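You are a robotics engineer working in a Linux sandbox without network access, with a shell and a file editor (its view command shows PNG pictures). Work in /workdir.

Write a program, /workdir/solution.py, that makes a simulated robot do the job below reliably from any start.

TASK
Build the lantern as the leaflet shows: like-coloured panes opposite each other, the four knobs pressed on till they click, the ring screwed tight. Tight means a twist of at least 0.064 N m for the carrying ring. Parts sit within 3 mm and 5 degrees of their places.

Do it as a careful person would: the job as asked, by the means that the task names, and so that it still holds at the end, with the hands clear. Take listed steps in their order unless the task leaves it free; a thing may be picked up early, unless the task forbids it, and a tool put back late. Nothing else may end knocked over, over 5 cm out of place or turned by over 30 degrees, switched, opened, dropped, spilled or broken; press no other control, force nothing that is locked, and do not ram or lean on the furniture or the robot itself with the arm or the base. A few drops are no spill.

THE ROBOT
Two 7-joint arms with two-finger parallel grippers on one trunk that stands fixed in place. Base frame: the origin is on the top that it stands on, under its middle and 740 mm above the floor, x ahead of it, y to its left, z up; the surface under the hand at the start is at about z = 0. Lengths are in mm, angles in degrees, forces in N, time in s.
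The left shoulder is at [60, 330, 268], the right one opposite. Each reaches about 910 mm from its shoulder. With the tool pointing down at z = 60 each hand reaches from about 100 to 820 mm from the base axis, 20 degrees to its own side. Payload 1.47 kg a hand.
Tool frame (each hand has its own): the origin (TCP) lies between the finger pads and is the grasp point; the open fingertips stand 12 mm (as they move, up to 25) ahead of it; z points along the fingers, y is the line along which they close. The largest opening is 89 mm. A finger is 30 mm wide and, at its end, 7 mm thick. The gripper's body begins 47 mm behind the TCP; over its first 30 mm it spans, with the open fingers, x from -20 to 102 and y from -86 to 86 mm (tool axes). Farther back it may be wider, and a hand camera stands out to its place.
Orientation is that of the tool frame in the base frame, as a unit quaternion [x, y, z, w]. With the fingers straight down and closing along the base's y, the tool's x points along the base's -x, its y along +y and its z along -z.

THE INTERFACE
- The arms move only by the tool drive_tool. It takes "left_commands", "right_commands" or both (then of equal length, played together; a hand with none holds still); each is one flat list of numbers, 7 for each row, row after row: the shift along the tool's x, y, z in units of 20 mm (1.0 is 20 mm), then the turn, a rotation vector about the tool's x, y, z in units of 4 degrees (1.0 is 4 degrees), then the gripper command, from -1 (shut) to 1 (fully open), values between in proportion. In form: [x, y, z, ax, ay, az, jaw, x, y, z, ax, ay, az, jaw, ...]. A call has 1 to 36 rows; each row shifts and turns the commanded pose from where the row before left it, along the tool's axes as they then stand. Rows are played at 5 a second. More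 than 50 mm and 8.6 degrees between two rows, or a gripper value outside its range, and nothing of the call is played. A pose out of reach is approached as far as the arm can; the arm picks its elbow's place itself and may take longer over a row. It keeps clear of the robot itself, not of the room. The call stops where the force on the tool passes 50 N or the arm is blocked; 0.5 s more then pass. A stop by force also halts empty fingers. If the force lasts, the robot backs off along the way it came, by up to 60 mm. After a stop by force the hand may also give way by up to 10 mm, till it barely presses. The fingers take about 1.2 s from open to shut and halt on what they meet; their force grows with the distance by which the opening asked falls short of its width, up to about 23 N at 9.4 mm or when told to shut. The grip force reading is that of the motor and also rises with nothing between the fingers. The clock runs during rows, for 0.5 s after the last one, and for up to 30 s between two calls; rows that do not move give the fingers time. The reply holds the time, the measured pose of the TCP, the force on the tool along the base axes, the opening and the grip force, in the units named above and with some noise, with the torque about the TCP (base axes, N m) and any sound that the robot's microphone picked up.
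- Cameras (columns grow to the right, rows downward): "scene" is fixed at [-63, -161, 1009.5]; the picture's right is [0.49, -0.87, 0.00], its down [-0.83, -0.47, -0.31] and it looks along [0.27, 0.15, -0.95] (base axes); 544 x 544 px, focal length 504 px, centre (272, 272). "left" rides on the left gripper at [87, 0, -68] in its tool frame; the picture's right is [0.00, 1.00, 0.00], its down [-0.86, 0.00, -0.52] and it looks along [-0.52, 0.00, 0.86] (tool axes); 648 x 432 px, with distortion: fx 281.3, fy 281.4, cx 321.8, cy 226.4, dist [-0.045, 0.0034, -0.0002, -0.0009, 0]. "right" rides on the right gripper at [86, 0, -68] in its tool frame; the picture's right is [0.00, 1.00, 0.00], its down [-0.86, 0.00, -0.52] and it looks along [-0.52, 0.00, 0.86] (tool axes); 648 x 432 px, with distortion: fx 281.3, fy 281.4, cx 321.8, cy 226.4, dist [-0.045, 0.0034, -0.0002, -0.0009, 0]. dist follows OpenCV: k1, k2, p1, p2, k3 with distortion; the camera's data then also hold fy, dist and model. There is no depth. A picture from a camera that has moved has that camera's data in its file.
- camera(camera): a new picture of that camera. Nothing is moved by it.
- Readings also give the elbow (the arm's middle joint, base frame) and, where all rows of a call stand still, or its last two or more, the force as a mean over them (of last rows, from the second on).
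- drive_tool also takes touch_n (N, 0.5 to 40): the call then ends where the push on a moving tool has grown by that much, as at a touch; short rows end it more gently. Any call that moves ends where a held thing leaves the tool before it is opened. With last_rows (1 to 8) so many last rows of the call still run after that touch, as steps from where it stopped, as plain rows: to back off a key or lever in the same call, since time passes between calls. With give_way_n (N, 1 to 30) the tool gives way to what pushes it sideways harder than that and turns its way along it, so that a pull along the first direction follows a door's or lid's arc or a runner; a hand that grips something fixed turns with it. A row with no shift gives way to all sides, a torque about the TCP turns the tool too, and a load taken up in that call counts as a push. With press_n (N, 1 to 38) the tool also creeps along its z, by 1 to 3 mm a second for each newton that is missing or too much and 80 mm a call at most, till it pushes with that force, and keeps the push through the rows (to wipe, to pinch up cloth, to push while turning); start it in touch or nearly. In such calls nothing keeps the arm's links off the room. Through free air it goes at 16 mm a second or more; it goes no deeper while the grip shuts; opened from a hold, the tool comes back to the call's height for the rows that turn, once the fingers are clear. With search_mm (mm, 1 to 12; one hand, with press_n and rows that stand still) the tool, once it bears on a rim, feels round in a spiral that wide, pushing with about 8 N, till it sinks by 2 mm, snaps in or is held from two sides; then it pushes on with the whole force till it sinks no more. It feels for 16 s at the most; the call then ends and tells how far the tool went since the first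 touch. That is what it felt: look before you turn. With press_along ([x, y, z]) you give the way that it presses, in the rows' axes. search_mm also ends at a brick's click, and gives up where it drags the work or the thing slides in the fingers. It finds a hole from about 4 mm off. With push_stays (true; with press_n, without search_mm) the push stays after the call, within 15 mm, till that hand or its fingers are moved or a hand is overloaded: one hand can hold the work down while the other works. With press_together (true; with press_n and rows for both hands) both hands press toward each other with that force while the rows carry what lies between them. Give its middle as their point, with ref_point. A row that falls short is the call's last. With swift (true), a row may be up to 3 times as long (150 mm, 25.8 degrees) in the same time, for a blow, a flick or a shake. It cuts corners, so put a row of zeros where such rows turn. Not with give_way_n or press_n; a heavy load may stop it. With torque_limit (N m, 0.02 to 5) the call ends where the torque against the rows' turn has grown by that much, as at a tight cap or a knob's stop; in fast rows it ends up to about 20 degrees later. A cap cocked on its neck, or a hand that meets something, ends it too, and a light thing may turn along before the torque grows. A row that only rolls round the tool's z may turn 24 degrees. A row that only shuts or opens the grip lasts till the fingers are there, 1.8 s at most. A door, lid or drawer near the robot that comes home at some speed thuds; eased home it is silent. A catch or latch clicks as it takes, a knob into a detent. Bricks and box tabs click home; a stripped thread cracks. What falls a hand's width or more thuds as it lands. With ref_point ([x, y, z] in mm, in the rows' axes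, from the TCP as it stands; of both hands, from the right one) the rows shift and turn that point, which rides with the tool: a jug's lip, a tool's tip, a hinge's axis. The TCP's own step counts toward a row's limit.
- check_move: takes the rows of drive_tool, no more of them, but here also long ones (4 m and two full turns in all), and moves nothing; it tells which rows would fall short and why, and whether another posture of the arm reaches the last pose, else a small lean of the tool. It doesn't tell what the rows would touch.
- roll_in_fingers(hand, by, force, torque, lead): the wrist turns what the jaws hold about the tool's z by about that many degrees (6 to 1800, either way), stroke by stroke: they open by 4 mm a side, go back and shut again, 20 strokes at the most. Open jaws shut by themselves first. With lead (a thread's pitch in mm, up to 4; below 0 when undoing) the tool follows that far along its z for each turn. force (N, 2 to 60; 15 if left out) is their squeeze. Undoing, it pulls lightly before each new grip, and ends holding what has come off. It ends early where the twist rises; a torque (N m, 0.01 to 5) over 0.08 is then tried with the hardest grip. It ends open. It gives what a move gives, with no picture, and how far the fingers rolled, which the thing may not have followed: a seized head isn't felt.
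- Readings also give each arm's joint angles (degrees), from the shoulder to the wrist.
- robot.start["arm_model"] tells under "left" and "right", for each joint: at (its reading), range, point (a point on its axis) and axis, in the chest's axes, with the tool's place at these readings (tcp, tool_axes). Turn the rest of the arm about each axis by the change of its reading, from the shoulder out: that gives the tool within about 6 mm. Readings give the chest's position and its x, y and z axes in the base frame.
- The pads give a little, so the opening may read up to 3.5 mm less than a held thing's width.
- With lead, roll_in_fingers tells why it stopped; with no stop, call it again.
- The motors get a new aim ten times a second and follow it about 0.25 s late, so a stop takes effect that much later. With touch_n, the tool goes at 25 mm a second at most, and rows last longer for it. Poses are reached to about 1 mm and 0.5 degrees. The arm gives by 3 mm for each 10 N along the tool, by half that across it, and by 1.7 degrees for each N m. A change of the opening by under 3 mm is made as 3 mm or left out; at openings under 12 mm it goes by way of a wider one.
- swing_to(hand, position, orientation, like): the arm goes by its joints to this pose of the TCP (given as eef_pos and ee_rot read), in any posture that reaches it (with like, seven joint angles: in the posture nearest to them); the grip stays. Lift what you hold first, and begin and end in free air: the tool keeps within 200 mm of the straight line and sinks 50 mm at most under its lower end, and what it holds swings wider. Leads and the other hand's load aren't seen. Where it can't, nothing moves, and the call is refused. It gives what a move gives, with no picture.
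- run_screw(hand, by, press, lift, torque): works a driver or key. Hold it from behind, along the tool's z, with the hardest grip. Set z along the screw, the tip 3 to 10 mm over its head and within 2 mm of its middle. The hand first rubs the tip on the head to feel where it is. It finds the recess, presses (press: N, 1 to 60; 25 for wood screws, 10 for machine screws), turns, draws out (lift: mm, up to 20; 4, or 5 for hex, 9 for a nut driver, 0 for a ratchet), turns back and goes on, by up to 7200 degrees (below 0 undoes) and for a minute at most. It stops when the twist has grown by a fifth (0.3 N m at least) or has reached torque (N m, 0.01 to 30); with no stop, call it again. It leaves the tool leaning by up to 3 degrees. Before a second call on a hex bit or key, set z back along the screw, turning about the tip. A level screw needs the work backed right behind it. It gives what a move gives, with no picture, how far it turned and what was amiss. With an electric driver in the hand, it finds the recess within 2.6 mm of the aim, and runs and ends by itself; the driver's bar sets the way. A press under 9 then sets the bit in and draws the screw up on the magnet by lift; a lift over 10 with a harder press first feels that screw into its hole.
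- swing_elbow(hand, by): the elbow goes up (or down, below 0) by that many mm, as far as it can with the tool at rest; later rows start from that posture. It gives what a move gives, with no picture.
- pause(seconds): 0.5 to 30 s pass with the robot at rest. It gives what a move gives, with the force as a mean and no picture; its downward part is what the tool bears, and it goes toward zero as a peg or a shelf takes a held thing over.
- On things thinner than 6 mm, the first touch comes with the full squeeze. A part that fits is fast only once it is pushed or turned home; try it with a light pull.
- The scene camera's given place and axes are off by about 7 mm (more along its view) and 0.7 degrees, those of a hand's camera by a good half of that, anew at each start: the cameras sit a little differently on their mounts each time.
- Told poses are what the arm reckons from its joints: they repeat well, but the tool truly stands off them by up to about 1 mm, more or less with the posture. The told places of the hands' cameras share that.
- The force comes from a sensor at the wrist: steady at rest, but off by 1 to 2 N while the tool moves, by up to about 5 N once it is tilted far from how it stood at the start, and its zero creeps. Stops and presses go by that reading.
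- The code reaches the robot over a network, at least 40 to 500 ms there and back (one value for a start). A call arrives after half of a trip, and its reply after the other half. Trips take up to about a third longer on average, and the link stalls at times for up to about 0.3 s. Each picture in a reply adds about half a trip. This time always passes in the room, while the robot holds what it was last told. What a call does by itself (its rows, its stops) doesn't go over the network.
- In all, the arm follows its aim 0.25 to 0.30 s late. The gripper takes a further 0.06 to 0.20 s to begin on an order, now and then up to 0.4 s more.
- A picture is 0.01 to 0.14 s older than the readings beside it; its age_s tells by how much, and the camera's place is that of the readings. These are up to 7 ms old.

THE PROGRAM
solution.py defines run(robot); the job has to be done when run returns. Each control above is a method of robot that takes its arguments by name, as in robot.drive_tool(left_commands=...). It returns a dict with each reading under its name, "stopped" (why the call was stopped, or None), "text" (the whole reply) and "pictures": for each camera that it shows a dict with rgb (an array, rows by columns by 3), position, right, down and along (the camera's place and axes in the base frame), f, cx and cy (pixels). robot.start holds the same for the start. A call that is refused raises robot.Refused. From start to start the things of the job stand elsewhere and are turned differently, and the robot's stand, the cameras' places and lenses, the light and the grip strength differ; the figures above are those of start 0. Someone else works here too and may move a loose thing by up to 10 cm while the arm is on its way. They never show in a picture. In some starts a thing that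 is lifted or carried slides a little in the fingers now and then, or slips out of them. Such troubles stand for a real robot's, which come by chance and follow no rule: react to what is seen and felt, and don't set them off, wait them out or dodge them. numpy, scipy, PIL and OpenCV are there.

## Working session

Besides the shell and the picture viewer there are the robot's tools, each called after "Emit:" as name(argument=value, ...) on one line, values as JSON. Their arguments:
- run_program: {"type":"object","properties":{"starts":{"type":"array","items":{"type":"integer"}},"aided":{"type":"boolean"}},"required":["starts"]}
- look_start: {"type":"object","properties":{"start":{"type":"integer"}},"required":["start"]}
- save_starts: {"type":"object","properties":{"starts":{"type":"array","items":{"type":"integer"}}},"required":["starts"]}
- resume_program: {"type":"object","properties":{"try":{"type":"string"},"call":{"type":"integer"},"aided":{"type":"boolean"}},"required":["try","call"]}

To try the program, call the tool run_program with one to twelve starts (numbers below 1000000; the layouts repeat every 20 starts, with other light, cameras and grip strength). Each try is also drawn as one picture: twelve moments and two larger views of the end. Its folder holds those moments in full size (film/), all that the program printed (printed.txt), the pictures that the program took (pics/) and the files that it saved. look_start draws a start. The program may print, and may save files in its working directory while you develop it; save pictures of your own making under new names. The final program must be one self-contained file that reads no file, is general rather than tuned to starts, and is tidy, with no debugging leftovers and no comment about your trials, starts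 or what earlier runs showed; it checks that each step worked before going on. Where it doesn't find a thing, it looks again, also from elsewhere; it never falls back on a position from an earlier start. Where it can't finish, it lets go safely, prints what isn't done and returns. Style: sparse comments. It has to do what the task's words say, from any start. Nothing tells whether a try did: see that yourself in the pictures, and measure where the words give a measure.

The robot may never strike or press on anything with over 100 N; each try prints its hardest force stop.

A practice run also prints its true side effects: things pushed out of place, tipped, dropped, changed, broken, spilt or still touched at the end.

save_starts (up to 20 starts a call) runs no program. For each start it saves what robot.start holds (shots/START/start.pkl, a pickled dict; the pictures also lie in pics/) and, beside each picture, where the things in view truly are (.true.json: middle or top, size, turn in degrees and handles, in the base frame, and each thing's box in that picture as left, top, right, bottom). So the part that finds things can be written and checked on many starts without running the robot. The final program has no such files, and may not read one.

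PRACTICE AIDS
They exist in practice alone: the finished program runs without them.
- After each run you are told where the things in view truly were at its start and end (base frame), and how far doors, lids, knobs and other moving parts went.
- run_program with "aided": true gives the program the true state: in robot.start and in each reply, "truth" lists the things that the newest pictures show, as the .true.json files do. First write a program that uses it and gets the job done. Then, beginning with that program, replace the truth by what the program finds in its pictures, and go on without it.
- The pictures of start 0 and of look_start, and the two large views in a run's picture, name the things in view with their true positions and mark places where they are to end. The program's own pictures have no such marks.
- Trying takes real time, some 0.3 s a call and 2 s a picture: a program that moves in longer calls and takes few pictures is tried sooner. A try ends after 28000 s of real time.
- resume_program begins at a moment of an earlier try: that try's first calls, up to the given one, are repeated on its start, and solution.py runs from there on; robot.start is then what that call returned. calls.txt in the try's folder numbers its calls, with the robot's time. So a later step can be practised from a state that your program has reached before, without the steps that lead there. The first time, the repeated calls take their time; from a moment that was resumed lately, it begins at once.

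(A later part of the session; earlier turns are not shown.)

```bash
cd /workdir && cat src/p4*.py src/p5*.py
```

```text
# ---------------------------------------------------------------- loose parts and their outlines

def lathe(profile):
    return [np.vstack([circle(r0, z0), circle(r1, z1)]) for (z0, r0), (z1, r1) in zip(profile, profile[1:])]


def brick(x, y, low, high):
    return grid((-x, x), (-y, y), (low, high))


def hoop(radius, tube, height):
    ball = np.vstack([circle(tube, 0, 8), circle(tube, 0, 8)[:, [0, 2, 1]], circle(tube, 0, 8)[:, [2, 0, 1]]])
    knots = circle(radius, 0, 12)[:, [0, 2, 1]] + (0, 0, height)
    return [np.vstack([a + ball, b + ball]) for a, b in zip(knots, np.roll(knots, 1, 0))]


class Kind:
    """A sort of part.

    pieces: convex pieces of its outline; solids: (half x, half y, low, high, round) for keeping clear;
    lying: the tilt of its axis and the height of its middle where it lies flat;
    period: the turn about its axis after which it looks the same.
    """

    def __init__(self, name, material, pieces, solids, lying, period):
        self.name, self.material, self.solids, self.lying, self.period = name, material, solids, lying, period
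        self.symmetric = period < 90
        self.points = np.vstack(pieces)
        self.cuts = np.cumsum([0] + [len(piece) for piece in pieces])
        self.half = np.ptp(self.points, axis=0) / 2
        self.middle = np.array([0, 0, self.half[2]])
        self.cloud = np.vstack([self.points] + [grid(span(-x, x, 14), span(-y, y, 14), span(low, high, 14))
                                                for x, y, low, high, rounded in solids if not rounded and x > 6])

    def pose(self, middle, direction, slope, roll=90):
        return flat(*middle, direction) @ turn(y=slope) @ turn(z=roll) @ shift(*-self.middle)


KNOB = Kind('knob', 'brass', lathe([(0, 7), (3, 7), (5.5, 5.6), (9, 8), (17, 8), (22, 4.2), (26, 0.8)]),
            [(8, 8, 0, 20, True), (5, 5, 20, 26, True)], (87, 8), 20)
RING = Kind('ring', 'brass', lathe([(0, 9.5), (8, 9.3), (13, 7), (16, 4)]) + hoop(15, 3.1, 30),
            [(9.5, 9.5, 0, 16, True), (18, 3, 21, 39, False), (13, 3, 15, 48, False)], (99, 6.3), 180)
BURNER = Kind('burner', 'copper',
              lathe([(32, 2), (30, 21), (20, 20.3), (14.5, 17.8), (11, 14), (8.5, 11), (5, 15), (0, 14.7)]),
              [(16, 16, 0, 12, True), (21, 21, 12, 32, True)], (76, 18.5), 20)
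POST = Kind('post', 'brass', [brick(5, 5, 0, 16), brick(7, 7, 16, 110)] + lathe([(110, 3), (124, 1.5)]),
            [(5, 5, 0, 16, False), (7, 7, 16, 110, False), (3, 3, 110, 124, True)], (90, 7), 90)
PANE = Kind('pane', 'brass', [brick(39, 1.5, 0, 93)], [(39, 1.5, 0, 93, False)], (90, 1.5), 180)
ROOF = Kind('roof', 'brass', [brick(56, 56, 0, 3)] + lathe([(3, 34), (18, 32), (38, 11), (54, 12), (65, 2.5)]),
            [(56, 56, 0, 3, False), (34, 34, 3, 26, True), (25, 25, 26, 37, True), (12, 12, 37, 54, True),
             (2.5, 2.5, 54, 65, True)], (0, 32.5), 90)
PLINTH = Kind('plinth', 'brass', [brick(64, 64, 0, 24), brick(56, 56, 24, 38)] + lathe([(38, 21), (43, 21)]),
              [(64, 64, 0, 24, False), (56, 56, 24, 38, False), (21, 21, 38, 43, True)], (0, 21.5), 90)
LANTERN = Kind('lantern', 'brass', [brick(64, 64, 0, 197)],
               [(64, 64, 0, 24, False), (56, 56, 24, 162, False), (25, 25, 162, 197, True)], (0, 98), 90)
SMALL = (KNOB, RING, BURNER)


class Part:
    """state is one of racked, loose, held, fitted and lost."""

    def __init__(self, kind, pose, score=0.0, state='loose'):
        self.kind, self.pose, self.score, self.state = kind, pose, score, state
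        self.leaning = self.inspected = self.red = False

    @property
    def middle(self):
        return moved(self.pose, self.kind.middle)

    def boxes(self):
        return [Box(self.pose, (-x, x), (-y, y), (low, high), x * rounded) for x, y, low, high, rounded in self.kind.solids]


class Patch:
    """An enlarged cut of a material map, on which outlines are drawn and scored."""
    ZOOM = 3

    def __init__(self, view, kind, middle, values, room=16):
        self.view, self.kind = view, kind
        scale = view.focal[0] / max(30, (middle - view.origin) @ view.axes[:, 2])
        self.area = (self.ZOOM * scale) ** -2
        size = int(min(200, (length(kind.half) + room) * scale))
        self.corner = np.round(view.project(middle)) - size
        warp = np.c_[np.eye(2) / self.ZOOM, self.corner]
        self.values = cv2.warpAffine(values, warp, (2 * size * self.ZOOM,) * 2,
                                     flags=cv2.INTER_LINEAR | cv2.WARP_INVERSE_MAP)

    def outline(self, pose):
        pixels = (self.view.project(moved(pose, self.kind.points)) - self.corner) * self.ZOOM
        pixels = (pixels.clip(-2000, 2000) * 16).astype(np.int32)
        mask = np.zeros(self.values.shape, np.uint8)
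        # A standing burner's wall mirrors the ground: only its top counts.
        cuts = self.kind.cuts[:2] if self.kind is BURNER and pose[2, 2] > 0.95 else self.kind.cuts
        for first, last in zip(cuts, cuts[1:]):
            cv2.fillConvexPoly(mask, cv2.convexHull(pixels[first:last]), 1, cv2.LINE_8, 4)
        return mask

    def score(self, pose):
        mask = self.outline(pose)
        return cv2.mean(self.values, mask)[0] * cv2.countNonZero(mask) * self.area

    def slide(self, pose):
        """The pose shifted, on its level, to where its outline fits best."""
        mask = self.outline(pose)
        x, y, width, height = cv2.boundingRect(mask)
        if not width:
            return pose, 0.0
        match = cv2.matchTemplate(self.values[::2, ::2].copy(),
                                  mask[y:y + height:2, x:x + width:2].astype(np.float32), cv2.TM_CCORR)
        _, best, _, at = cv2.minMaxLoc(match)
        middle = moved(pose, self.kind.middle)
        pixel = self.view.project(middle) + (2 * np.array(at) - (x, y)) / self.ZOOM
        return shift(*(self.view.on_level(pixel, middle[2])[0] - middle)) @ pose, 4 * best * self.area

    def fill(self, pose):
        """How wholly the outline is filled with the material where it can be seen, up to 1."""
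        mask = self.outline(pose)
        return cv2.mean(self.values, mask)[0] / max(0.35, cv2.mean(np.abs(self.values), mask)[0])

    def contrast(self, pose):
        """How much more of the material lies inside the outline than around it, from 0 to 2."""
        mask = self.outline(pose)
        width = 2 * int(3 / np.sqrt(self.area)) + 1
        around = cv2.dilate(mask, np.ones((width, width), np.uint8)) - mask
        return cv2.mean(self.values, mask)[0] - cv2.mean(self.values, around)[0]


def fit_outline(patches, posed, count, stiffness=0.0):
    """The pose posed(step) whose outline fits best; a unit step should move it by about a millimetre."""
    def misfit(step):
        return np.sum(stiffness * step ** 2) - np.mean([patch.score(posed(step)) for patch in patches])

    best = np.zeros(count)
    for size in (2.0, 0.8):
        simplex = best + np.vstack([np.zeros(count), np.eye(count) * size])
        found = minimize(misfit, best, method='Nelder-Mead',
                         options={'initial_simplex': simplex, 'xatol': size / 10, 'fatol': 1, 'maxfev': 40 * count})
        best = found.x
    return Part(patches[0].kind, posed(best), -found.fun)


def refine(patches, pose, free):
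    """Fits the outline: on its level only, or free in all directions."""
    kind = patches[0].kind
    middle = moved(pose, kind.middle)
    swing = np.degrees(1 / kind.half[2])
    level_axis = turn(z=heading(pose[:3, 2]))[:3, 1]

    def posed(step):
        x, y, yaw, z, lean, roll = np.r_[step, np.zeros(6 - len(step))]
        about = flat(x, y, z, yaw * swing) @ turn(*level_axis * lean * swing)
        return shift(*middle) @ about @ shift(*-middle) @ pose @ turn(z=6 * roll)

    return fit_outline(patches, posed, (5 if kind.symmetric else 6) if free else 3)


def guesses(patch, place, level, leaning):
    """Poses of a part near a place, the best fitting first: lying or standing, or else leaning on something."""
    kind = patch.kind
    slope, height = kind.lying
    if not leaning:
        rests = [(slope, 0, height, 360), (0, 0, kind.half[2], kind.period)] + [(134, 0, 10.5, 360)] * (kind is KNOB)
    elif kind.symmetric:
        rests = [(slope + lean, 0, height + 2, 360) for lean in (22, -22)]
    else:
        rests = [(slope + lean, roll, height + 7, 360) for lean, roll in ((20, -30), (20, 30), (10, -55), (10, 55), (-20, 0))]
    poses = [kind.pose((*place[:2], level + height), direction, slope, 90 + roll)
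             for slope, roll, height, most in rests for direction in range(0, most, 20)]
    return sorted((Part(kind, *patch.slide(pose)) for pose in poses), key=lambda part: -part.score)


# ---------------------------------------------------------------- the table and what stands on it

FELT = 12
FELT_EDGES = rectangle((-114, 114), (-354, 354), FELT, 8)
POST_HOLES = [shift(70, 170 + 50 * i, 16) for i in range(4)]
PANE_SLOTS = [shift(40, -163 - 50 * i, 16.3) for i in range(4)]
ROOF_REST = shift(-50, 250, 20)
PEGS = [(85, -85)] + [(-63, -150 - 50 * i) for i in range(4)]
LEAFLET_LEAN = turn(y=28.7)
LEAFLET_EDGES = placed(LEAFLET_LEAN, np.vstack(
    [line((0, -210, 1), (0, 210, 1), 8)] + [line((0, y, 1), (0, y, 200), 8) for y in (-210, 210)]))
COUNTS = {BURNER: 1, KNOB: 4, RING: 1}
WORK_AREA = (40, 680), (-620, 680)


def from_above(views, material, z, step, boxes=()):
    """A material's map on one level: the mean over the pictures that show each place."""
    x, y = (np.arange(*limits, step) for limits in WORK_AREA)
    points = grid(x, y, [z]).reshape(len(x), len(y), 3)
    total, count = 0, 0
    for view in views:
        pixels = view.project(points)
        shown = view.inside(pixels) & (view.sample(view.maps['dark'], pixels) < 0.5)
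        total = total + shown * view.sample(view.maps[material], pixels)
        count = count + shown
    values = total / np.maximum(count, 1)
    for box in boxes:
        values[box.distance(points) < 0] = -1
    return values.astype(np.float32), points


def best_match(values, points, shape, radius, yaws):
    """The flat pose at which the weights shape(x, y) agree best with the map, and how well, up to 1."""
    step = points[1, 0, 0] - points[0, 0, 0]
    side = np.arange(-(radius // step), radius // step + 1) * step
    best = -np.inf, None
    for yaw in yaws:
        weights = shape(*moved(turn(z=-yaw), grid(side, side, [0])).T[:2]).reshape(len(side), -1).astype(np.float32)
        match = cv2.filter2D(values, -1, weights / np.abs(weights).sum(), borderType=cv2.BORDER_CONSTANT)
        at = np.unravel_index(np.argmax(match), match.shape)
        if match[at] > best[0]:
            best = match[at], flat(*points[at][:2], 0, yaw)
    return best[1], best[0]


def framed(half_x, half_y, band):
    def shape(x, y):
        out = np.maximum(np.abs(x) - half_x, np.abs(y) - half_y)
        return (out < 0) * 1.0 - (out >= 0) * (out < band)
    return shape


def find_tray(views):
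    pose, match = best_match(*from_above(views, 'felt', FELT, 4), framed(114, 354, 20), 400, range(-16, 17))
    pose, matched = fit_pose(views, FELT_EDGES, pose, [6, 6, 0.01, 0.01, 0.01, 1], (4, 3, 2, 2))
    if match < 0.2 or matched < 0.08:
        raise Failed('the tray is not seen')
    return pose


def find_leaflet(views):
    def front(x, y):
        return (np.abs(y) < 210) * (np.abs(x) < 14) * np.sign(x) - (np.abs(np.abs(y) - 220) < 10) * (np.abs(x - 5) < 5)

    pose, match = best_match(*from_above(views, 'white', 0, 3), front, 240, range(-24, 25))
    if match < 0.3:
        return None
    return fit_pose(views, LEAFLET_EDGES, pose, [5, 15, 0.01, 0.01, 0.01, 2], (10, 6, 4, 2))[0]


def four_holes(view, place):
    """The flat pose near a place at which one picture shows dark holes at the four corners, and how clearly."""
    side = span(-100, 100, 1)
    points = (grid(side, side, [0]) + place).reshape(len(side), len(side), 3)
    pixels = view.project(points)
    light = np.log(view.sample(view.image, pixels)[..., 1] + 4)
    holes = cv2.morphologyEx(light, cv2.MORPH_BLACKHAT, np.ones((15, 15), np.uint8)).clip(0, 0.5) * view.inside(pixels)
    holes = cv2.GaussianBlur(holes.astype(np.float32), (0, 0), 2.5)
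    best = 0, np.eye(4)
    for yaw in np.arange(0, 90, 1.5):
        corners = np.round(moved(turn(z=yaw), [(43 * i, 43 * j, 0) for i, j in CORNERS])).astype(int)
        match = np.sort([holes[65 + x:136 + x, 65 + y:136 + y] for x, y, _ in corners], 0)[:3].mean(0)
        x, y = np.unravel_index(np.argmax(match), match.shape)
        if match[x, y] > best[0]:
            best = match[x, y], flat(*points[65 + x, 65 + y], yaw)
    return best[1], best[0]


def fit_plate(views, place, edges, height):
    """Fits the plinth's or the roof's top plate, which may lie tilted over the tray's edge."""
    fits = []
    for view in views:
        pose, clarity = four_holes(view, place)
        if clarity > 0.08:
            ray = (pose[:3, 3] - view.origin) / (view.origin[2] - place[2])
            for drop in (0, 6, 12):
                start = raised(shift(*ray * drop) @ pose, -height)
                start = fit_pose([view], edges, start, [4, 4, 3, 5, 5, 2], (4, 3, 2))[0]
                fits.append(fit_pose(views, edges, start, [3, 3, 4, 3, 3, 2], (4, 3, 2, 2)))
    return max(fits, key=lambda fit: fit[1], default=(None, 0))


class Scene:
    """What is known of the table: the tray, the leaflet and every part."""

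    def __init__(self, bases):
        self.tray = self.leaflet = None
        self.parts = []
        self.stand = [cylinder(np.eye(4), 62, 0, 230), cylinder(shift(-20), 60, 0, 1100)]
        self.bases = [cylinder(shift(*base[:2]), 72, 0, 335) for base in bases]

    def of(self, kind, *states):
        return [part for part in self.parts if part.kind is kind and (not states or part.state in states)]

    def standing(self, without=()):
        return [part for part in self.parts if part.state not in ('held', 'lost') and part not in without]

    def backdrop(self):
        return [] if self.leaflet is None else [Box(self.leaflet @ LEAFLET_LEAN, (0, 150), (-210, 210), (0, 302))]

    def furniture(self):
        boxes = self.stand + self.bases + self.backdrop()
        if self.tray is not None:
            boxes += [Box(self.tray, (-5, 85), (-335, -141), (0, 32)), Box(self.tray, (55, 85), (149, 346), (0, 32))]
            boxes += [Box(self.tray, (-100, 0), (y - 5, y + 5), (0, 20)) for y in (225, 275)]
            boxes += [cylinder(self.tray @ shift(*peg), 2.5, 0, 24) for peg in PEGS]
        return boxes

    def ground(self):
        tray = [] if self.tray is None else [Box(self.tray, (-120, 120), (-360, 360), (-20, FELT))]
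        return tray + [block(np.eye(4), 2000, -500, 0)]

    def things(self, without=()):
        return self.furniture() + [box for part in self.standing(without) for box in part.boxes()]

    def obstacles(self, without=(), hand=None):
        shoulders = [cylinder(shift(*hand.base[:2] * (1, -1)), 100, 195, 340)] if hand else []
        return self.ground() + self.things(without) + shoulders

    def in_arms_way(self, hand):
        own = min(self.bases, key=lambda box: box.distance(hand.base))
        return [box for box in self.obstacles(hand=hand) if box is not own]

    def with_lantern(self, site):
        """The scene as it will be when the lantern stands at a site."""
        later = copy(self)
        later.parts = [part for part in self.standing() if part.kind in SMALL and part.state == 'loose'] + [Part(LANTERN, site)]
        return later

    def height(self):
        return max([140] + [moved(part.pose, part.kind.points)[:, 2].max() for part in self.standing()])

    def from_edge(self, place):
        """How far a place lies outside the tray's edge; below 0 on the tray."""
        x, y, _ = np.abs(moved(inverse(self.tray), place))
        return max(x - 120, y - 360)

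    def level(self, place):
        return FELT if self.from_edge(place) < 0 else 0

    def stock_racks(self):
        for kind, places in ((POST, POST_HOLES), (PANE, PANE_SLOTS), (ROOF, [ROOF_REST])):
            self.parts += [Part(kind, self.tray @ place, state='racked') for place in places]

    def find_plinth(self, views):
        taken = [block(roof.pose, 75, -100, 100) for roof in self.of(ROOF, 'racked')] + self.furniture()
        values, points = from_above(views, 'brass', FELT + PLINTH_HEIGHT, 2, taken)
        pose, match = best_match(values, points, framed(57, 57, 24), 116, range(0, 90, 6))
        place = pose[:3, 3] + UP * (FELT + PLINTH_HEIGHT)
        pose, matched = fit_plate(self.best_views(views, place, self.of(PLINTH))[:3], place, PLINTH_EDGES, PLINTH_HEIGHT)
        log('plinth', match, matched, pose is not None and ps(pose))  #D
        return pose if match > 0.3 and matched > 0.3 else None

    def best_views(self, views, place, without=()):
        """The pictures that show a place, those from the most nearly above and most freely first."""
        around, boxes = np.vstack([circle(10, 4, 6), circle(22, 4, 6)]) + place, self.things(without)
        seen = [(view.shows(around, boxes).mean(), view) for view in views]
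        rank = [(length(view.origin - place) / share ** 2, view) for share, view in seen if share > 0.4]
        return [view for _, view in sorted(rank, key=lambda entry: entry[0])]

    def evidence(self, view, without=()):
        """Maps of where a picture shows loose brass or copper; 0 where a known thing is in the way."""
        known = self.bases + self.backdrop() + [box for part in self.standing(without) for box in part.boxes()]
        shown = ~view.hidden(known, 2.5) & ~view.hidden(view.fingers(), 0)
        border = view.hidden([Box(self.tray, (x, x), (-357, 357), (11, 11)) for x in (-117, 117)]
                             + [Box(self.tray, (-117, 117), (y, y), (11, 11)) for y in (-357, 357)], 3.5)
        brass = np.where(border, ramp(view.maps['gold'], 0.6, 1.0) - 0.4, view.maps['brass'])
        return {'brass': brass * shown, 'copper': view.maps['copper'] * shown}

    def find_small(self, views, without=()):
        """The small parts in the pictures that are not yet known, the clearest first."""
        maps = {view: self.evidence(view, without) for view in views}
        found = []
        for material in ('copper', 'brass'):
            tried = []
            for place in spots({view: maps[view][material] for view in views}):
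                pair = self.best_views(views, place, without)[:2]
                if (not pair or any(length(place - other) < 12 for other in tried)
                        or any(box.distance(place) < 5 for part in found for box in part.boxes())):
                    continue
                tried.append(place)
                best = None
                for kind in (KNOB, RING) if material == 'brass' else (BURNER,):
                    patches = [Patch(view, kind, place, maps[view][material], 12 + kind.half.max()) for view in pair]
                    part = self.identify(patches, place)
                    if part is not None and (best is None or part.score > 1.3 * best.score):
                        best = part
                found += [best] if best else []
        return distinct(found)

    def take_stock(self, views):
        """Gives the small parts that are lost or not yet known the places where the pictures show them."""
        found = self.find_small(views)
        for kind, count in COUNTS.items():
            self.parts += [Part(kind, None, state='lost') for _ in range(count - len(self.of(kind)))]
            for part, seen in zip(self.of(kind, 'lost'), [part for part in found if part.kind is kind]):
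                part.pose, part.leaning, part.inspected, part.state = seen.pose, seen.leaning, False, 'loose'
                tlog(views, part)  #D

    def tell_colours(self, views):
        """Marks the two redder panes as red."""
        def redness(pane):
            points, boxes = moved(pane.pose, grid(span(-26, 26, 3), [0], span(30, 82, 3))), self.things([pane])
            values = [view.sample(view.maps['red'], view.project(points))[0][view.shows(points, boxes)] for view in views
                      if abs(moved(inverse(pane.pose), view.origin)[1]) > 60]
            if not sum(map(len, values)):
                raise Failed('a pane is not seen')
            log('  redness', np.mean(np.concatenate(values)))  #D
            return np.mean(np.concatenate(values))

        for pane in sorted(self.of(PANE), key=redness)[2:]:
            pane.red = True

    def identify(self, patches, place):
        """The part as the patches show it, or None."""
        kind = patches[0].kind
        near_edge = abs(self.from_edge(place)) < 14 + 2 * kind.half.max()
        levels = (0, FELT) if near_edge else (self.level(place),)
        fits = [refine(patches, guess.pose, False) for level in levels for guess in guesses(patches[0], place, level, False)[:2]]
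        part = max(fits, key=lambda fit: fit.score)
        if min(patch.fill(part.pose) for patch in patches) < 0.15 * (not near_edge):
            return None
        floor = self.level(part.middle)
        sunk = abs(moved(part.pose, kind.points)[:, 2].min() - floor) > 3
        starts = [part] + guesses(patches[0], place, 0 if near_edge else floor, True)[:3]
        free = max((refine(patches, start.pose, True) for start in starts), key=lambda fit: fit.score)
        flat_score = part.score  #D
        if len(patches) > 1 and (sunk or free.score > 1.1 * part.score):
            part, part.leaning = free, True
        fill, contrast = np.mean([(patch.fill(part.pose), patch.contrast(part.pose)) for patch in patches], 0)
        log('  ident', kind.name, part.middle, ps(part.pose)[-20:], 'lean', part.leaning, '%.0f/%.0f fill %.2f con %.2f' % (flat_score, free.score, fill, contrast))  #D
        return part if fill > 0.7 and contrast > 0.8 and -4 < part.middle[2] - floor < 45 else None


def spots(maps):
    """Places where the pictures agree that the material lies on the table or the tray, the strongest first."""
    x, y = (np.arange(*limits, 2) for limits in WORK_AREA)
    best = np.full((len(x), len(y)), -1.0)
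    heights = np.zeros(best.shape)
    for z in (8, 20, 30):
        points = grid(x, y, [z]).reshape(len(x), len(y), 3)
        total, count = 0, 0.3
        for view, values in maps.items():
            pixels = view.project(points)
            weight = view.inside(pixels) * (view.origin[2] / length(points - view.origin)) ** 6
            seen = view.sample(values, pixels)
            total, count = total + weight * seen, count + weight * np.abs(seen)
        blobs = cv2.GaussianBlur(total / count, (0, 0), 2)
        heights[blobs > best] = z
        best = np.maximum(best, blobs)
    found = []
    while best.max() > 0.1 and len(found) < 40:
        i, j = np.unravel_index(np.argmax(best), best.shape)
        found.append(np.array([x[i], y[j], heights[i, j]]))
        cv2.circle(best, (int(j), int(i)), 7, -1, -1)
    return found


def distinct(parts):
    """The best of each group of sightings that overlap."""
    kept = []
    for part in sorted(parts, key=lambda part: -part.score):
        if all(min(box.distance(part.middle) for box in other.boxes()) > 4 for other in kept):
            kept.append(part)
    return kept
```

```bash
cd /workdir && cat src/p6*.py src/p7*.py
```

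```text
# ---------------------------------------------------------------- grasps

Grasp = namedtuple('Grasp', 'tool held width opening cost')

# A standing part: how far down its axis the fingertips go, its width there and the opening to come with.
UPRIGHT = {PLINTH: (38.8, 42, 58), BURNER: (16, 42, 56), POST: (75, 14, 32), PANE: (66, 3, 22), ROOF: (42, 24, 44),
           KNOB: (7.5, 16, 28), RING: (23, 6, 26)}
# A lying part: the place on its axis to hold it by, its offset in the fingers and how far they reach past it.
# The first hold leaves the part's foot free, so that it can be fitted.
LYING = {BURNER: [(25, 0, 9)], KNOB: [(13, -7, 5.8)], RING: [(30, 0, 4.2), (6, 10, 5.5)]}


def upright_grasps(part):
    tip, width, opening = UPRIGHT[part.kind]
    held = turn(x=180) @ shift(z=-tip - fingertip(width))
    return [Grasp(part.pose @ turn(z=yaw) @ inverse(held), held, width, opening, 0) for yaw in range(0, 360, part.kind.period)]


def grasp_from_above(part, place, offset, depth, skew, lean, cant, slack, cost):
    frame = flat(*moved(part.pose, (0, 0, place)), heading(part.pose[:3, 2]) + 180 + skew)
    frame = frame @ turn(y=lean) @ turn(x=cant) @ DOWN @ shift(-offset)
    x, y, z = moved(inverse(frame) @ part.pose, part.kind.points).T
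    y = y[(np.abs(x) < 16) & (z < depth + 3)]
    width = np.ptp(y)
    tool = frame @ shift(0, y.min() + width / 2, depth - fingertip(width))
    return Grasp(tool, inverse(tool) @ part.pose, width, width + slack, cost)


def fitting_grasps(part):
    """Grasps in which the part can go straight to its seat, the best first."""
    if tilt(part.pose) < 12:
        yield from upright_grasps(part)
    elif part.kind is BURNER:
        for cost, (lean, cant) in enumerate(product((-30, -15, -42, 0), (0, -12, 12))):
            yield grasp_from_above(part, *LYING[BURNER][0], 0, lean, cant, 14, cost)
    elif not part.leaning and abs(tilt(part.pose) - part.kind.lying[0]) < 10:
        for slack in (11, 6):
            yield grasp_from_above(part, *LYING[part.kind][0], 0, 0, 0, slack, 11 - slack)


@lru_cache(None)
def variations():
    """Ways of coming at a part, each with its cost, the plainest first."""
    ways = product((0, 180, 25, -25, 155, -155, 90, -90), (0, 14, -14, 28, -28, 42, -42), (0, 14, -14), (0, 9, -9),
                   (0, 2, 3.5), (11, 6))
    return sorted((abs(np.sin(np.radians(skew))) * 9 + abs(lean) / 7 + abs(cant) / 4 + abs(offset) / 6 + less * 1.5
                   + (11 - slack) * 0.6, skew, lean, cant, offset, less, slack) for skew, lean, cant, offset, less, slack in ways)


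def any_grasps(part):
    """Grasps that will do for laying the part down elsewhere, the best first."""
    if tilt(part.pose) < 12:
        yield from upright_grasps(part)
    for cost, skew, lean, cant, offset, less, slack in variations():
        for place, shifted, depth in LYING[part.kind]:
            by_socket = part.kind is RING and shifted
            aside = offset / 3 + shifted * np.cos(np.radians(skew)) if by_socket else offset
            grasp = grasp_from_above(part, place, aside, depth - less, skew, lean, cant, slack, cost)
            if grasp.width < 26 if by_socket else not (part.kind is RING and part.leaning and abs(skew) != 90):
                yield grasp


# ---------------------------------------------------------------- routes

Route = namedtuple('Route', 'hand top near goal joints cost grasp', defaults=[None])


def cloud_of(opening, kind=None, held=None):
    """The gripper's points in the tool frame, with those of its load."""
    points, room = gripper_cloud(round(opening))
    if kind is None:
        return points, room
    return np.vstack([points, moved(held, kind.cloud)]), np.r_[room, np.zeros(len(kind.cloud))]


def room_along(poses, cloud, boxes, least=-np.inf):
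    room = 40
    for pose in poses:
        room = clearance(moved(pose, cloud[0]), cloud[1], boxes, room)
        if room < least:
            break
    return room


def follow(hand, joints, poses, boxes):
    """The posture in which the arm ends when it follows the poses from a posture, or None."""
    for pose in poses:
        reached = hand.arm.solve(pose, joints, 12)
        if not len(reached) or np.abs(reached[0] - joints).max() > 40:
            return None
        joints = reached[0]
        if clearance(hand.arm.spine(joints)[1], np.full(10, 45), boxes) < 0:
            return None
    return joints


def plan_route(scene, hand, goal, opening, back, load=(), without=(), slanted=False, least=0.8):
    """The way down from flying height to a pose by way of a pose near it, or None.

    load is (kind, pose in the tool frame); it is kept clear from the near pose up.
    """
    boxes = scene.obstacles(without, hand)
    bare, loaded = cloud_of(opening), cloud_of(opening, *load)
    room = room_along([goal], bare, boxes)
    postures = hand.postures(goal) if room >= least else []
    axis = -goal[:3, 2]
    ways = [(UP, UP)] + [(axis, UP), (axis, axis)] * bool(slanted and 0.5 < axis[2] < 0.99)
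    for first, second in ways if postures else ():
        near = shift(*first * back) @ goal
        rise = max(10, scene.height() + 40 - moved(near, loaded[0])[:, 2].min())
        top = shift(*second * rise / second[2]) @ near
        if (room_along(along(goal, near, 12), bare, boxes, least) < least
                or room_along(along(near, top, 25), loaded, boxes, 3) < 3 or room_along([top], loaded, boxes) < 12
                or first is axis and room_along(along(goal, near, 12)[1:], loaded, boxes, 0) < 0):
            continue
        for posture in postures[:3]:
            joints = follow(hand, posture, along(goal, near, 60) + along(near, top, 60)[1:], scene.in_arms_way(hand))
            if joints is not None:
                cost = hand.arm.strain(posture)[0] + hand.effort(joints) + 2 * max(0, 2 - room)
                return Route(hand, top, near, goal, joints, cost)
    return None


def easiest(routes, batch=6):
    """The routes that exist, sorted by their cost a few at a time."""
    routes = filter(None, routes)
    while some := list(islice(routes, batch)):
        yield from sorted(some, key=lambda route: route.cost)


def pick_routes(scene, hands, part, grasps, least=0.8):
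    boxes = scene.obstacles([part])
    back = {POST: 64, PANE: 55, ROOF: 55}.get(part.kind, 50)
    for grasp in grasps:
        if grasp.opening < 88 and all(room_along([grasp.tool], cloud_of(opening), boxes) >= least
                                      for opening in (grasp.width, grasp.opening)):
            for hand in hands:
                route = plan_route(scene, hand, grasp.tool, grasp.opening, back, (part.kind, grasp.held), [part],
                                   part.kind in SMALL, least)
                if route:
                    yield route._replace(cost=route.cost + grasp.cost, grasp=grasp)


# How far above its seat a part first meets it, and from how far above the seat is looked at.
ENTRY = {BURNER: (6, 40), POST: (16, 48), PANE: (94, 122), ROOF: (14, 110), KNOB: (10, 34), RING: (10, 34)}


def seat_routes(scene, hand, kind, held, opening, seat):
    for yaw in range(0, 360, kind.period if kind in (POST, PANE, ROOF) else 15):
        yield plan_route(scene, hand, seat @ turn(z=yaw) @ inverse(held), opening, ENTRY[kind][1], (kind, held))


def vantages(scene, hands, place, distance, load=()):
    """Routes to poses from which a camera looks at a place."""
    for farther, lean in ((0, 8), (30, 20), (70, 31), (130, 20), (200, 31)):
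        for yaw, hand in product(range(0, 360, 45), hands):
            tool = flat(*place, yaw) @ turn(y=lean) @ DOWN
            tool = tool @ shift(*-moved(CAMERA, (0, 0, distance + farther)))
            eye = moved(tool, CAMERA[:3, 3])
            if not any(box.hides(eye, place + UP * 8 - eye, 0, 0.85) for box in scene.things()):
                route = plan_route(scene, hand, tool, 89, 0, least=10)
                yield route and route._replace(cost=route.cost + farther / 10)


def rest_routes(scene, later, takers, hand, opening):
    """Routes that lay a hand's load down where each of the takers could later pick it up for fitting."""
    kind, pose = hand.part.kind, hand.pose @ hand.held
    slope, height = kind.lying if tilt(hand.part.pose) > 12 else (0, kind.half[2])
    places = grid(span(170, 510, 20), span(-420, 420, 20), [25])
    free = np.min([box.distance(places) for box in scene.things() + later.things()], 0)
    costs = np.minimum(free, 110) / -40 + length(places - hand.pose[:3, 3]) / 400 + np.abs(places[:, 1]) / 300
    costs += [1.5 * (scene.level(place) == 0) + 99 * (abs(scene.from_edge(place)) < 32) for place in places]
    points, room = cloud_of(opening, kind, hand.held)
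    for place in places[np.argsort(costs + 99 * (free < 42))[:120:2]]:
        for direction in range(0, 360, 45):
            laid = Part(kind, kind.pose((*place[:2], scene.level(place) + height), direction, slope))
            if not all(any(pick_routes(later, [taker], laid, islice(fitting_grasps(laid), 4), 1.5)) for taker in takers):
                continue
            for share in (1, 0.6, 0):
                tool = turn(z=direction) @ turn(y=share * (slope - tilt(pose))) @ turn(z=-heading(pose[:3, 2])) @ hand.pose
                tool[:3, 3] += laid.middle - moved(tool @ hand.held, kind.middle)
                tool = raised(tool, scene.level(place) + 1 - (moved(tool, points)[:, 2] - room).min())
                if moved(tool @ hand.held, kind.points)[:, 2].min() < scene.level(place) + 7:
                    route = plan_route(scene, hand, tool, opening, 45, (kind, hand.held))
                    yield route and route._replace(cost=route.cost + 5 * (1 - share))


# ---------------------------------------------------------------- moving the hands

class Crew:
    """Moves the two hands about the scene, one at a time."""

    def __init__(self, robot):
        self.hands = [Hand(robot, 'left'), Hand(robot, 'right')]
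        self.scene = Scene([hand.base for hand in self.hands])
        SCENE[0] = self.scene  #D

    def cloud(self, hand):
        return cloud_of(max(0, hand.opening), *((hand.part.kind, hand.held) if hand.part else ()))

    def move(self, hand, pose, **options):
        hand.go(pose, **options)
        if hand.stopped:
            raise Failed(f'the {hand.name} hand was stopped ({hand.stopped})')

    def leave(self, hand):
        """Goes back up the way that the hand came."""
        while hand.way_out:
            self.move(hand, hand.way_out[0], step=40)
            hand.way_out.pop(0)

    def swing(self, hand, joints, pose=None, halvings=2):
        pose = hand.arm.forward(joints)[0][0] if pose is None else pose
        if hand.swing(pose, joints):
            return True
        return (halvings > 0 and self.swing(hand, (hand.joints + joints) / 2, None, halvings - 1)
                and self.swing(hand, joints, pose, halvings - 1))

    def fly(self, hand, pose, joints):
        """Swings to a pose at flying height, by way of higher postures if need be."""
        self.leave(hand)
        boxes, cloud = self.scene.obstacles(hand=hand), self.cloud(hand)
        high = hand.postures(flat(340, 230 * hand.side, 440, 135 * hand.side) @ DOWN)[0]
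        lifted = [np.r_[high[:4], wrist[4:]] for wrist in (hand.joints, (hand.joints + joints) / 2, joints)]
        least = min(10, room_along(hand.arm.forward([hand.joints, joints])[0], cloud, boxes) - 1)
        for stops in ([], lifted[1:2], [high], lifted[::2], [lifted[0], high, lifted[2]]):
            legs = zip([hand.joints, *stops], [*stops, joints])
            path = np.vstack([np.linspace(a, b, int(np.abs(a - b).max() / 4) + 2) for a, b in legs])
            if room_along(hand.arm.forward(path)[0], cloud, boxes, least) >= least:
                return all(self.swing(hand, stop) for stop in stops) and self.swing(hand, joints, pose)
        log('   no flight', hand.joints, joints)  #D
        return False

    def park(self, hand):
        if not hand.parked:
            pose = flat(250, 540 * hand.side, 400, 60 * hand.side) @ DOWN
            hand.parked = any(self.fly(hand, pose, joints) for joints in hand.postures(pose)[:3])
            if not hand.parked:
                raise Failed(f'the {hand.name} hand cannot get out of the way')

    def cuts_across(self, route):
        """Whether the hand can go straight on to the route's near pose."""
        hand = route.hand
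        return (hand.way_out and length(rotation_between(hand.aim, route.near)) < 100 and apart(hand.aim, route.near) < 330
                and room_along(along(hand.aim, route.near, 15), self.cloud(hand), self.scene.obstacles(hand=hand), 9) >= 9
                and follow(hand, hand.joints, along(hand.aim, route.near, 60) + [route.goal],
                           self.scene.in_arms_way(hand)) is not None
                and hand.can_go(route.near, route.goal, route.near, route.top))

    def approach(self, routes):
        """Takes a hand to the near pose of the first of the routes that works."""
        for route in islice(routes, 10):
            hand = route.hand
            log(' route', hand.name, 'cost %.1f' % route.cost, ps(route.goal), route.joints.round())  #D
            self.park(next(other for other in self.hands if other is not hand))
            hand.parked = False
            if self.cuts_across(route):
                self.move(hand, route.near, step=40, wait=1)
                hand.way_out = [route.top]
            elif self.fly(hand, route.top, route.joints) and hand.can_go(route.near, route.goal):
                if hand.part is None:
                    hand.open(route.grasp.opening if route.grasp else 89)
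                hand.way_out = [route.top]
                self.move(hand, route.near, wait=1)
            else:
                continue
            if apart(hand.pose, route.near) < 4:
                if hand.part is None:
                    hand.open(route.grasp.opening if route.grasp else 89)
                return route
        raise Failed('no hand can get there')

    def views_of(self, place, count, distance=175, hands=None):
        """Pictures of a place from different sides."""
        def sight(eye):
            return (eye - place) / length(eye - place)

        routes = list(islice(filter(None, vantages(self.scene, hands or self.hands, place, distance)), 14))
        views = []
        while len(views) < count:
            routes.sort(key=lambda route: route.cost + route.hand.effort(route.joints))
            if views and not routes:
                break
            views.append(self.approach(routes).hand.look('view'))
            routes = [route for route in routes if sight(moved(route.goal, CAMERA[:3, 3])) @ sight(views[-1].origin) < 0.9]
        return views

    def sweep(self):
        """Pictures of the whole table, from straight above."""
        views = []
        for hand in sorted(self.hands, key=lambda hand: hand.parked):
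            for x, y in ((250, 80), (250, 250), (250, 420), (410, 420), (410, 250), (410, 80)):
                tool = flat(x, y * hand.side, self.scene.height() + 180, 90 * hand.side) @ turn(y=31) @ DOWN
                route = plan_route(self.scene, hand, tool @ shift(*-CAMERA[:3, 3]), 89, 0, least=5)
                if route:
                    views.append(self.approach([route]).hand.look('sweep'))
        return views

    def ease(self, hand, rest):
        """Backs off until the force on the tool is as it was at rest."""
        hand.aim = hand.pose
        for _ in range(4):
            if length(hand.force - rest) > 2:
                hand.go(shift(*(hand.force - rest) * (0.2, 0.2, 0.42)) @ hand.aim, step=3, wait=1)
                hand.aim = hand.pose

    def press(self, hand, force, rows=8, **options):
        """Presses straight down for a moment."""
        rest = hand.force
        hand.drive(hand.still(rows), press_n=force, press_along=(-UP @ hand.pose[:3, :3]).tolist(), **options)
        self.ease(hand, rest)

    def lower(self, hand, goal, entry):
        """Lowers the load into its seat; where it meets a rim, it tries a little to either side."""
        across = np.cross(UP, goal[:3, 1])
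        for offset in (0, 3, -3, 6, -6):
            seat = shift(*across * offset) @ goal
            hand.go(raised(seat, entry + 4), step=5, touch_n=4)
            if not hand.stopped:
                hand.go(raised(seat, entry - 5), step=1.5, touch_n=4)
            if not hand.stopped:
                hand.go(raised(seat, -4), step=4, touch_n=6)
            log('  short by %.1f' % (hand.pose[2, 3] - goal[2, 3]))  #D
            if 2.5 < hand.pose[2, 3] - goal[2, 3] < entry - 3:
                self.press(hand, 11, 12)
                log('  pressed, short by %.1f' % (hand.pose[2, 3] - goal[2, 3]))  #D
            short = hand.pose[2, 3] - goal[2, 3]
            if abs(short) < 2.5:
                return
            self.move(hand, raised(hand.aim, max(entry + 4 - short, 4)), step=4)
            if not -2.5 < short < entry + 3:
                break
        raise Failed(f'the {hand.part.kind.name} does not go into its seat')

    def let_go(self, hand, opening, state):
        hand.part.pose, hand.part.state = hand.pose @ hand.held, state
        hand.part = None
        hand.grip(opening)
        self.move(hand, between(hand.aim, hand.way_out[0], min(1, 25 / max(1, apart(hand.aim, hand.way_out[0])))), step=8)
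        self.move(hand, hand.way_out.pop(0), wait=1)
```

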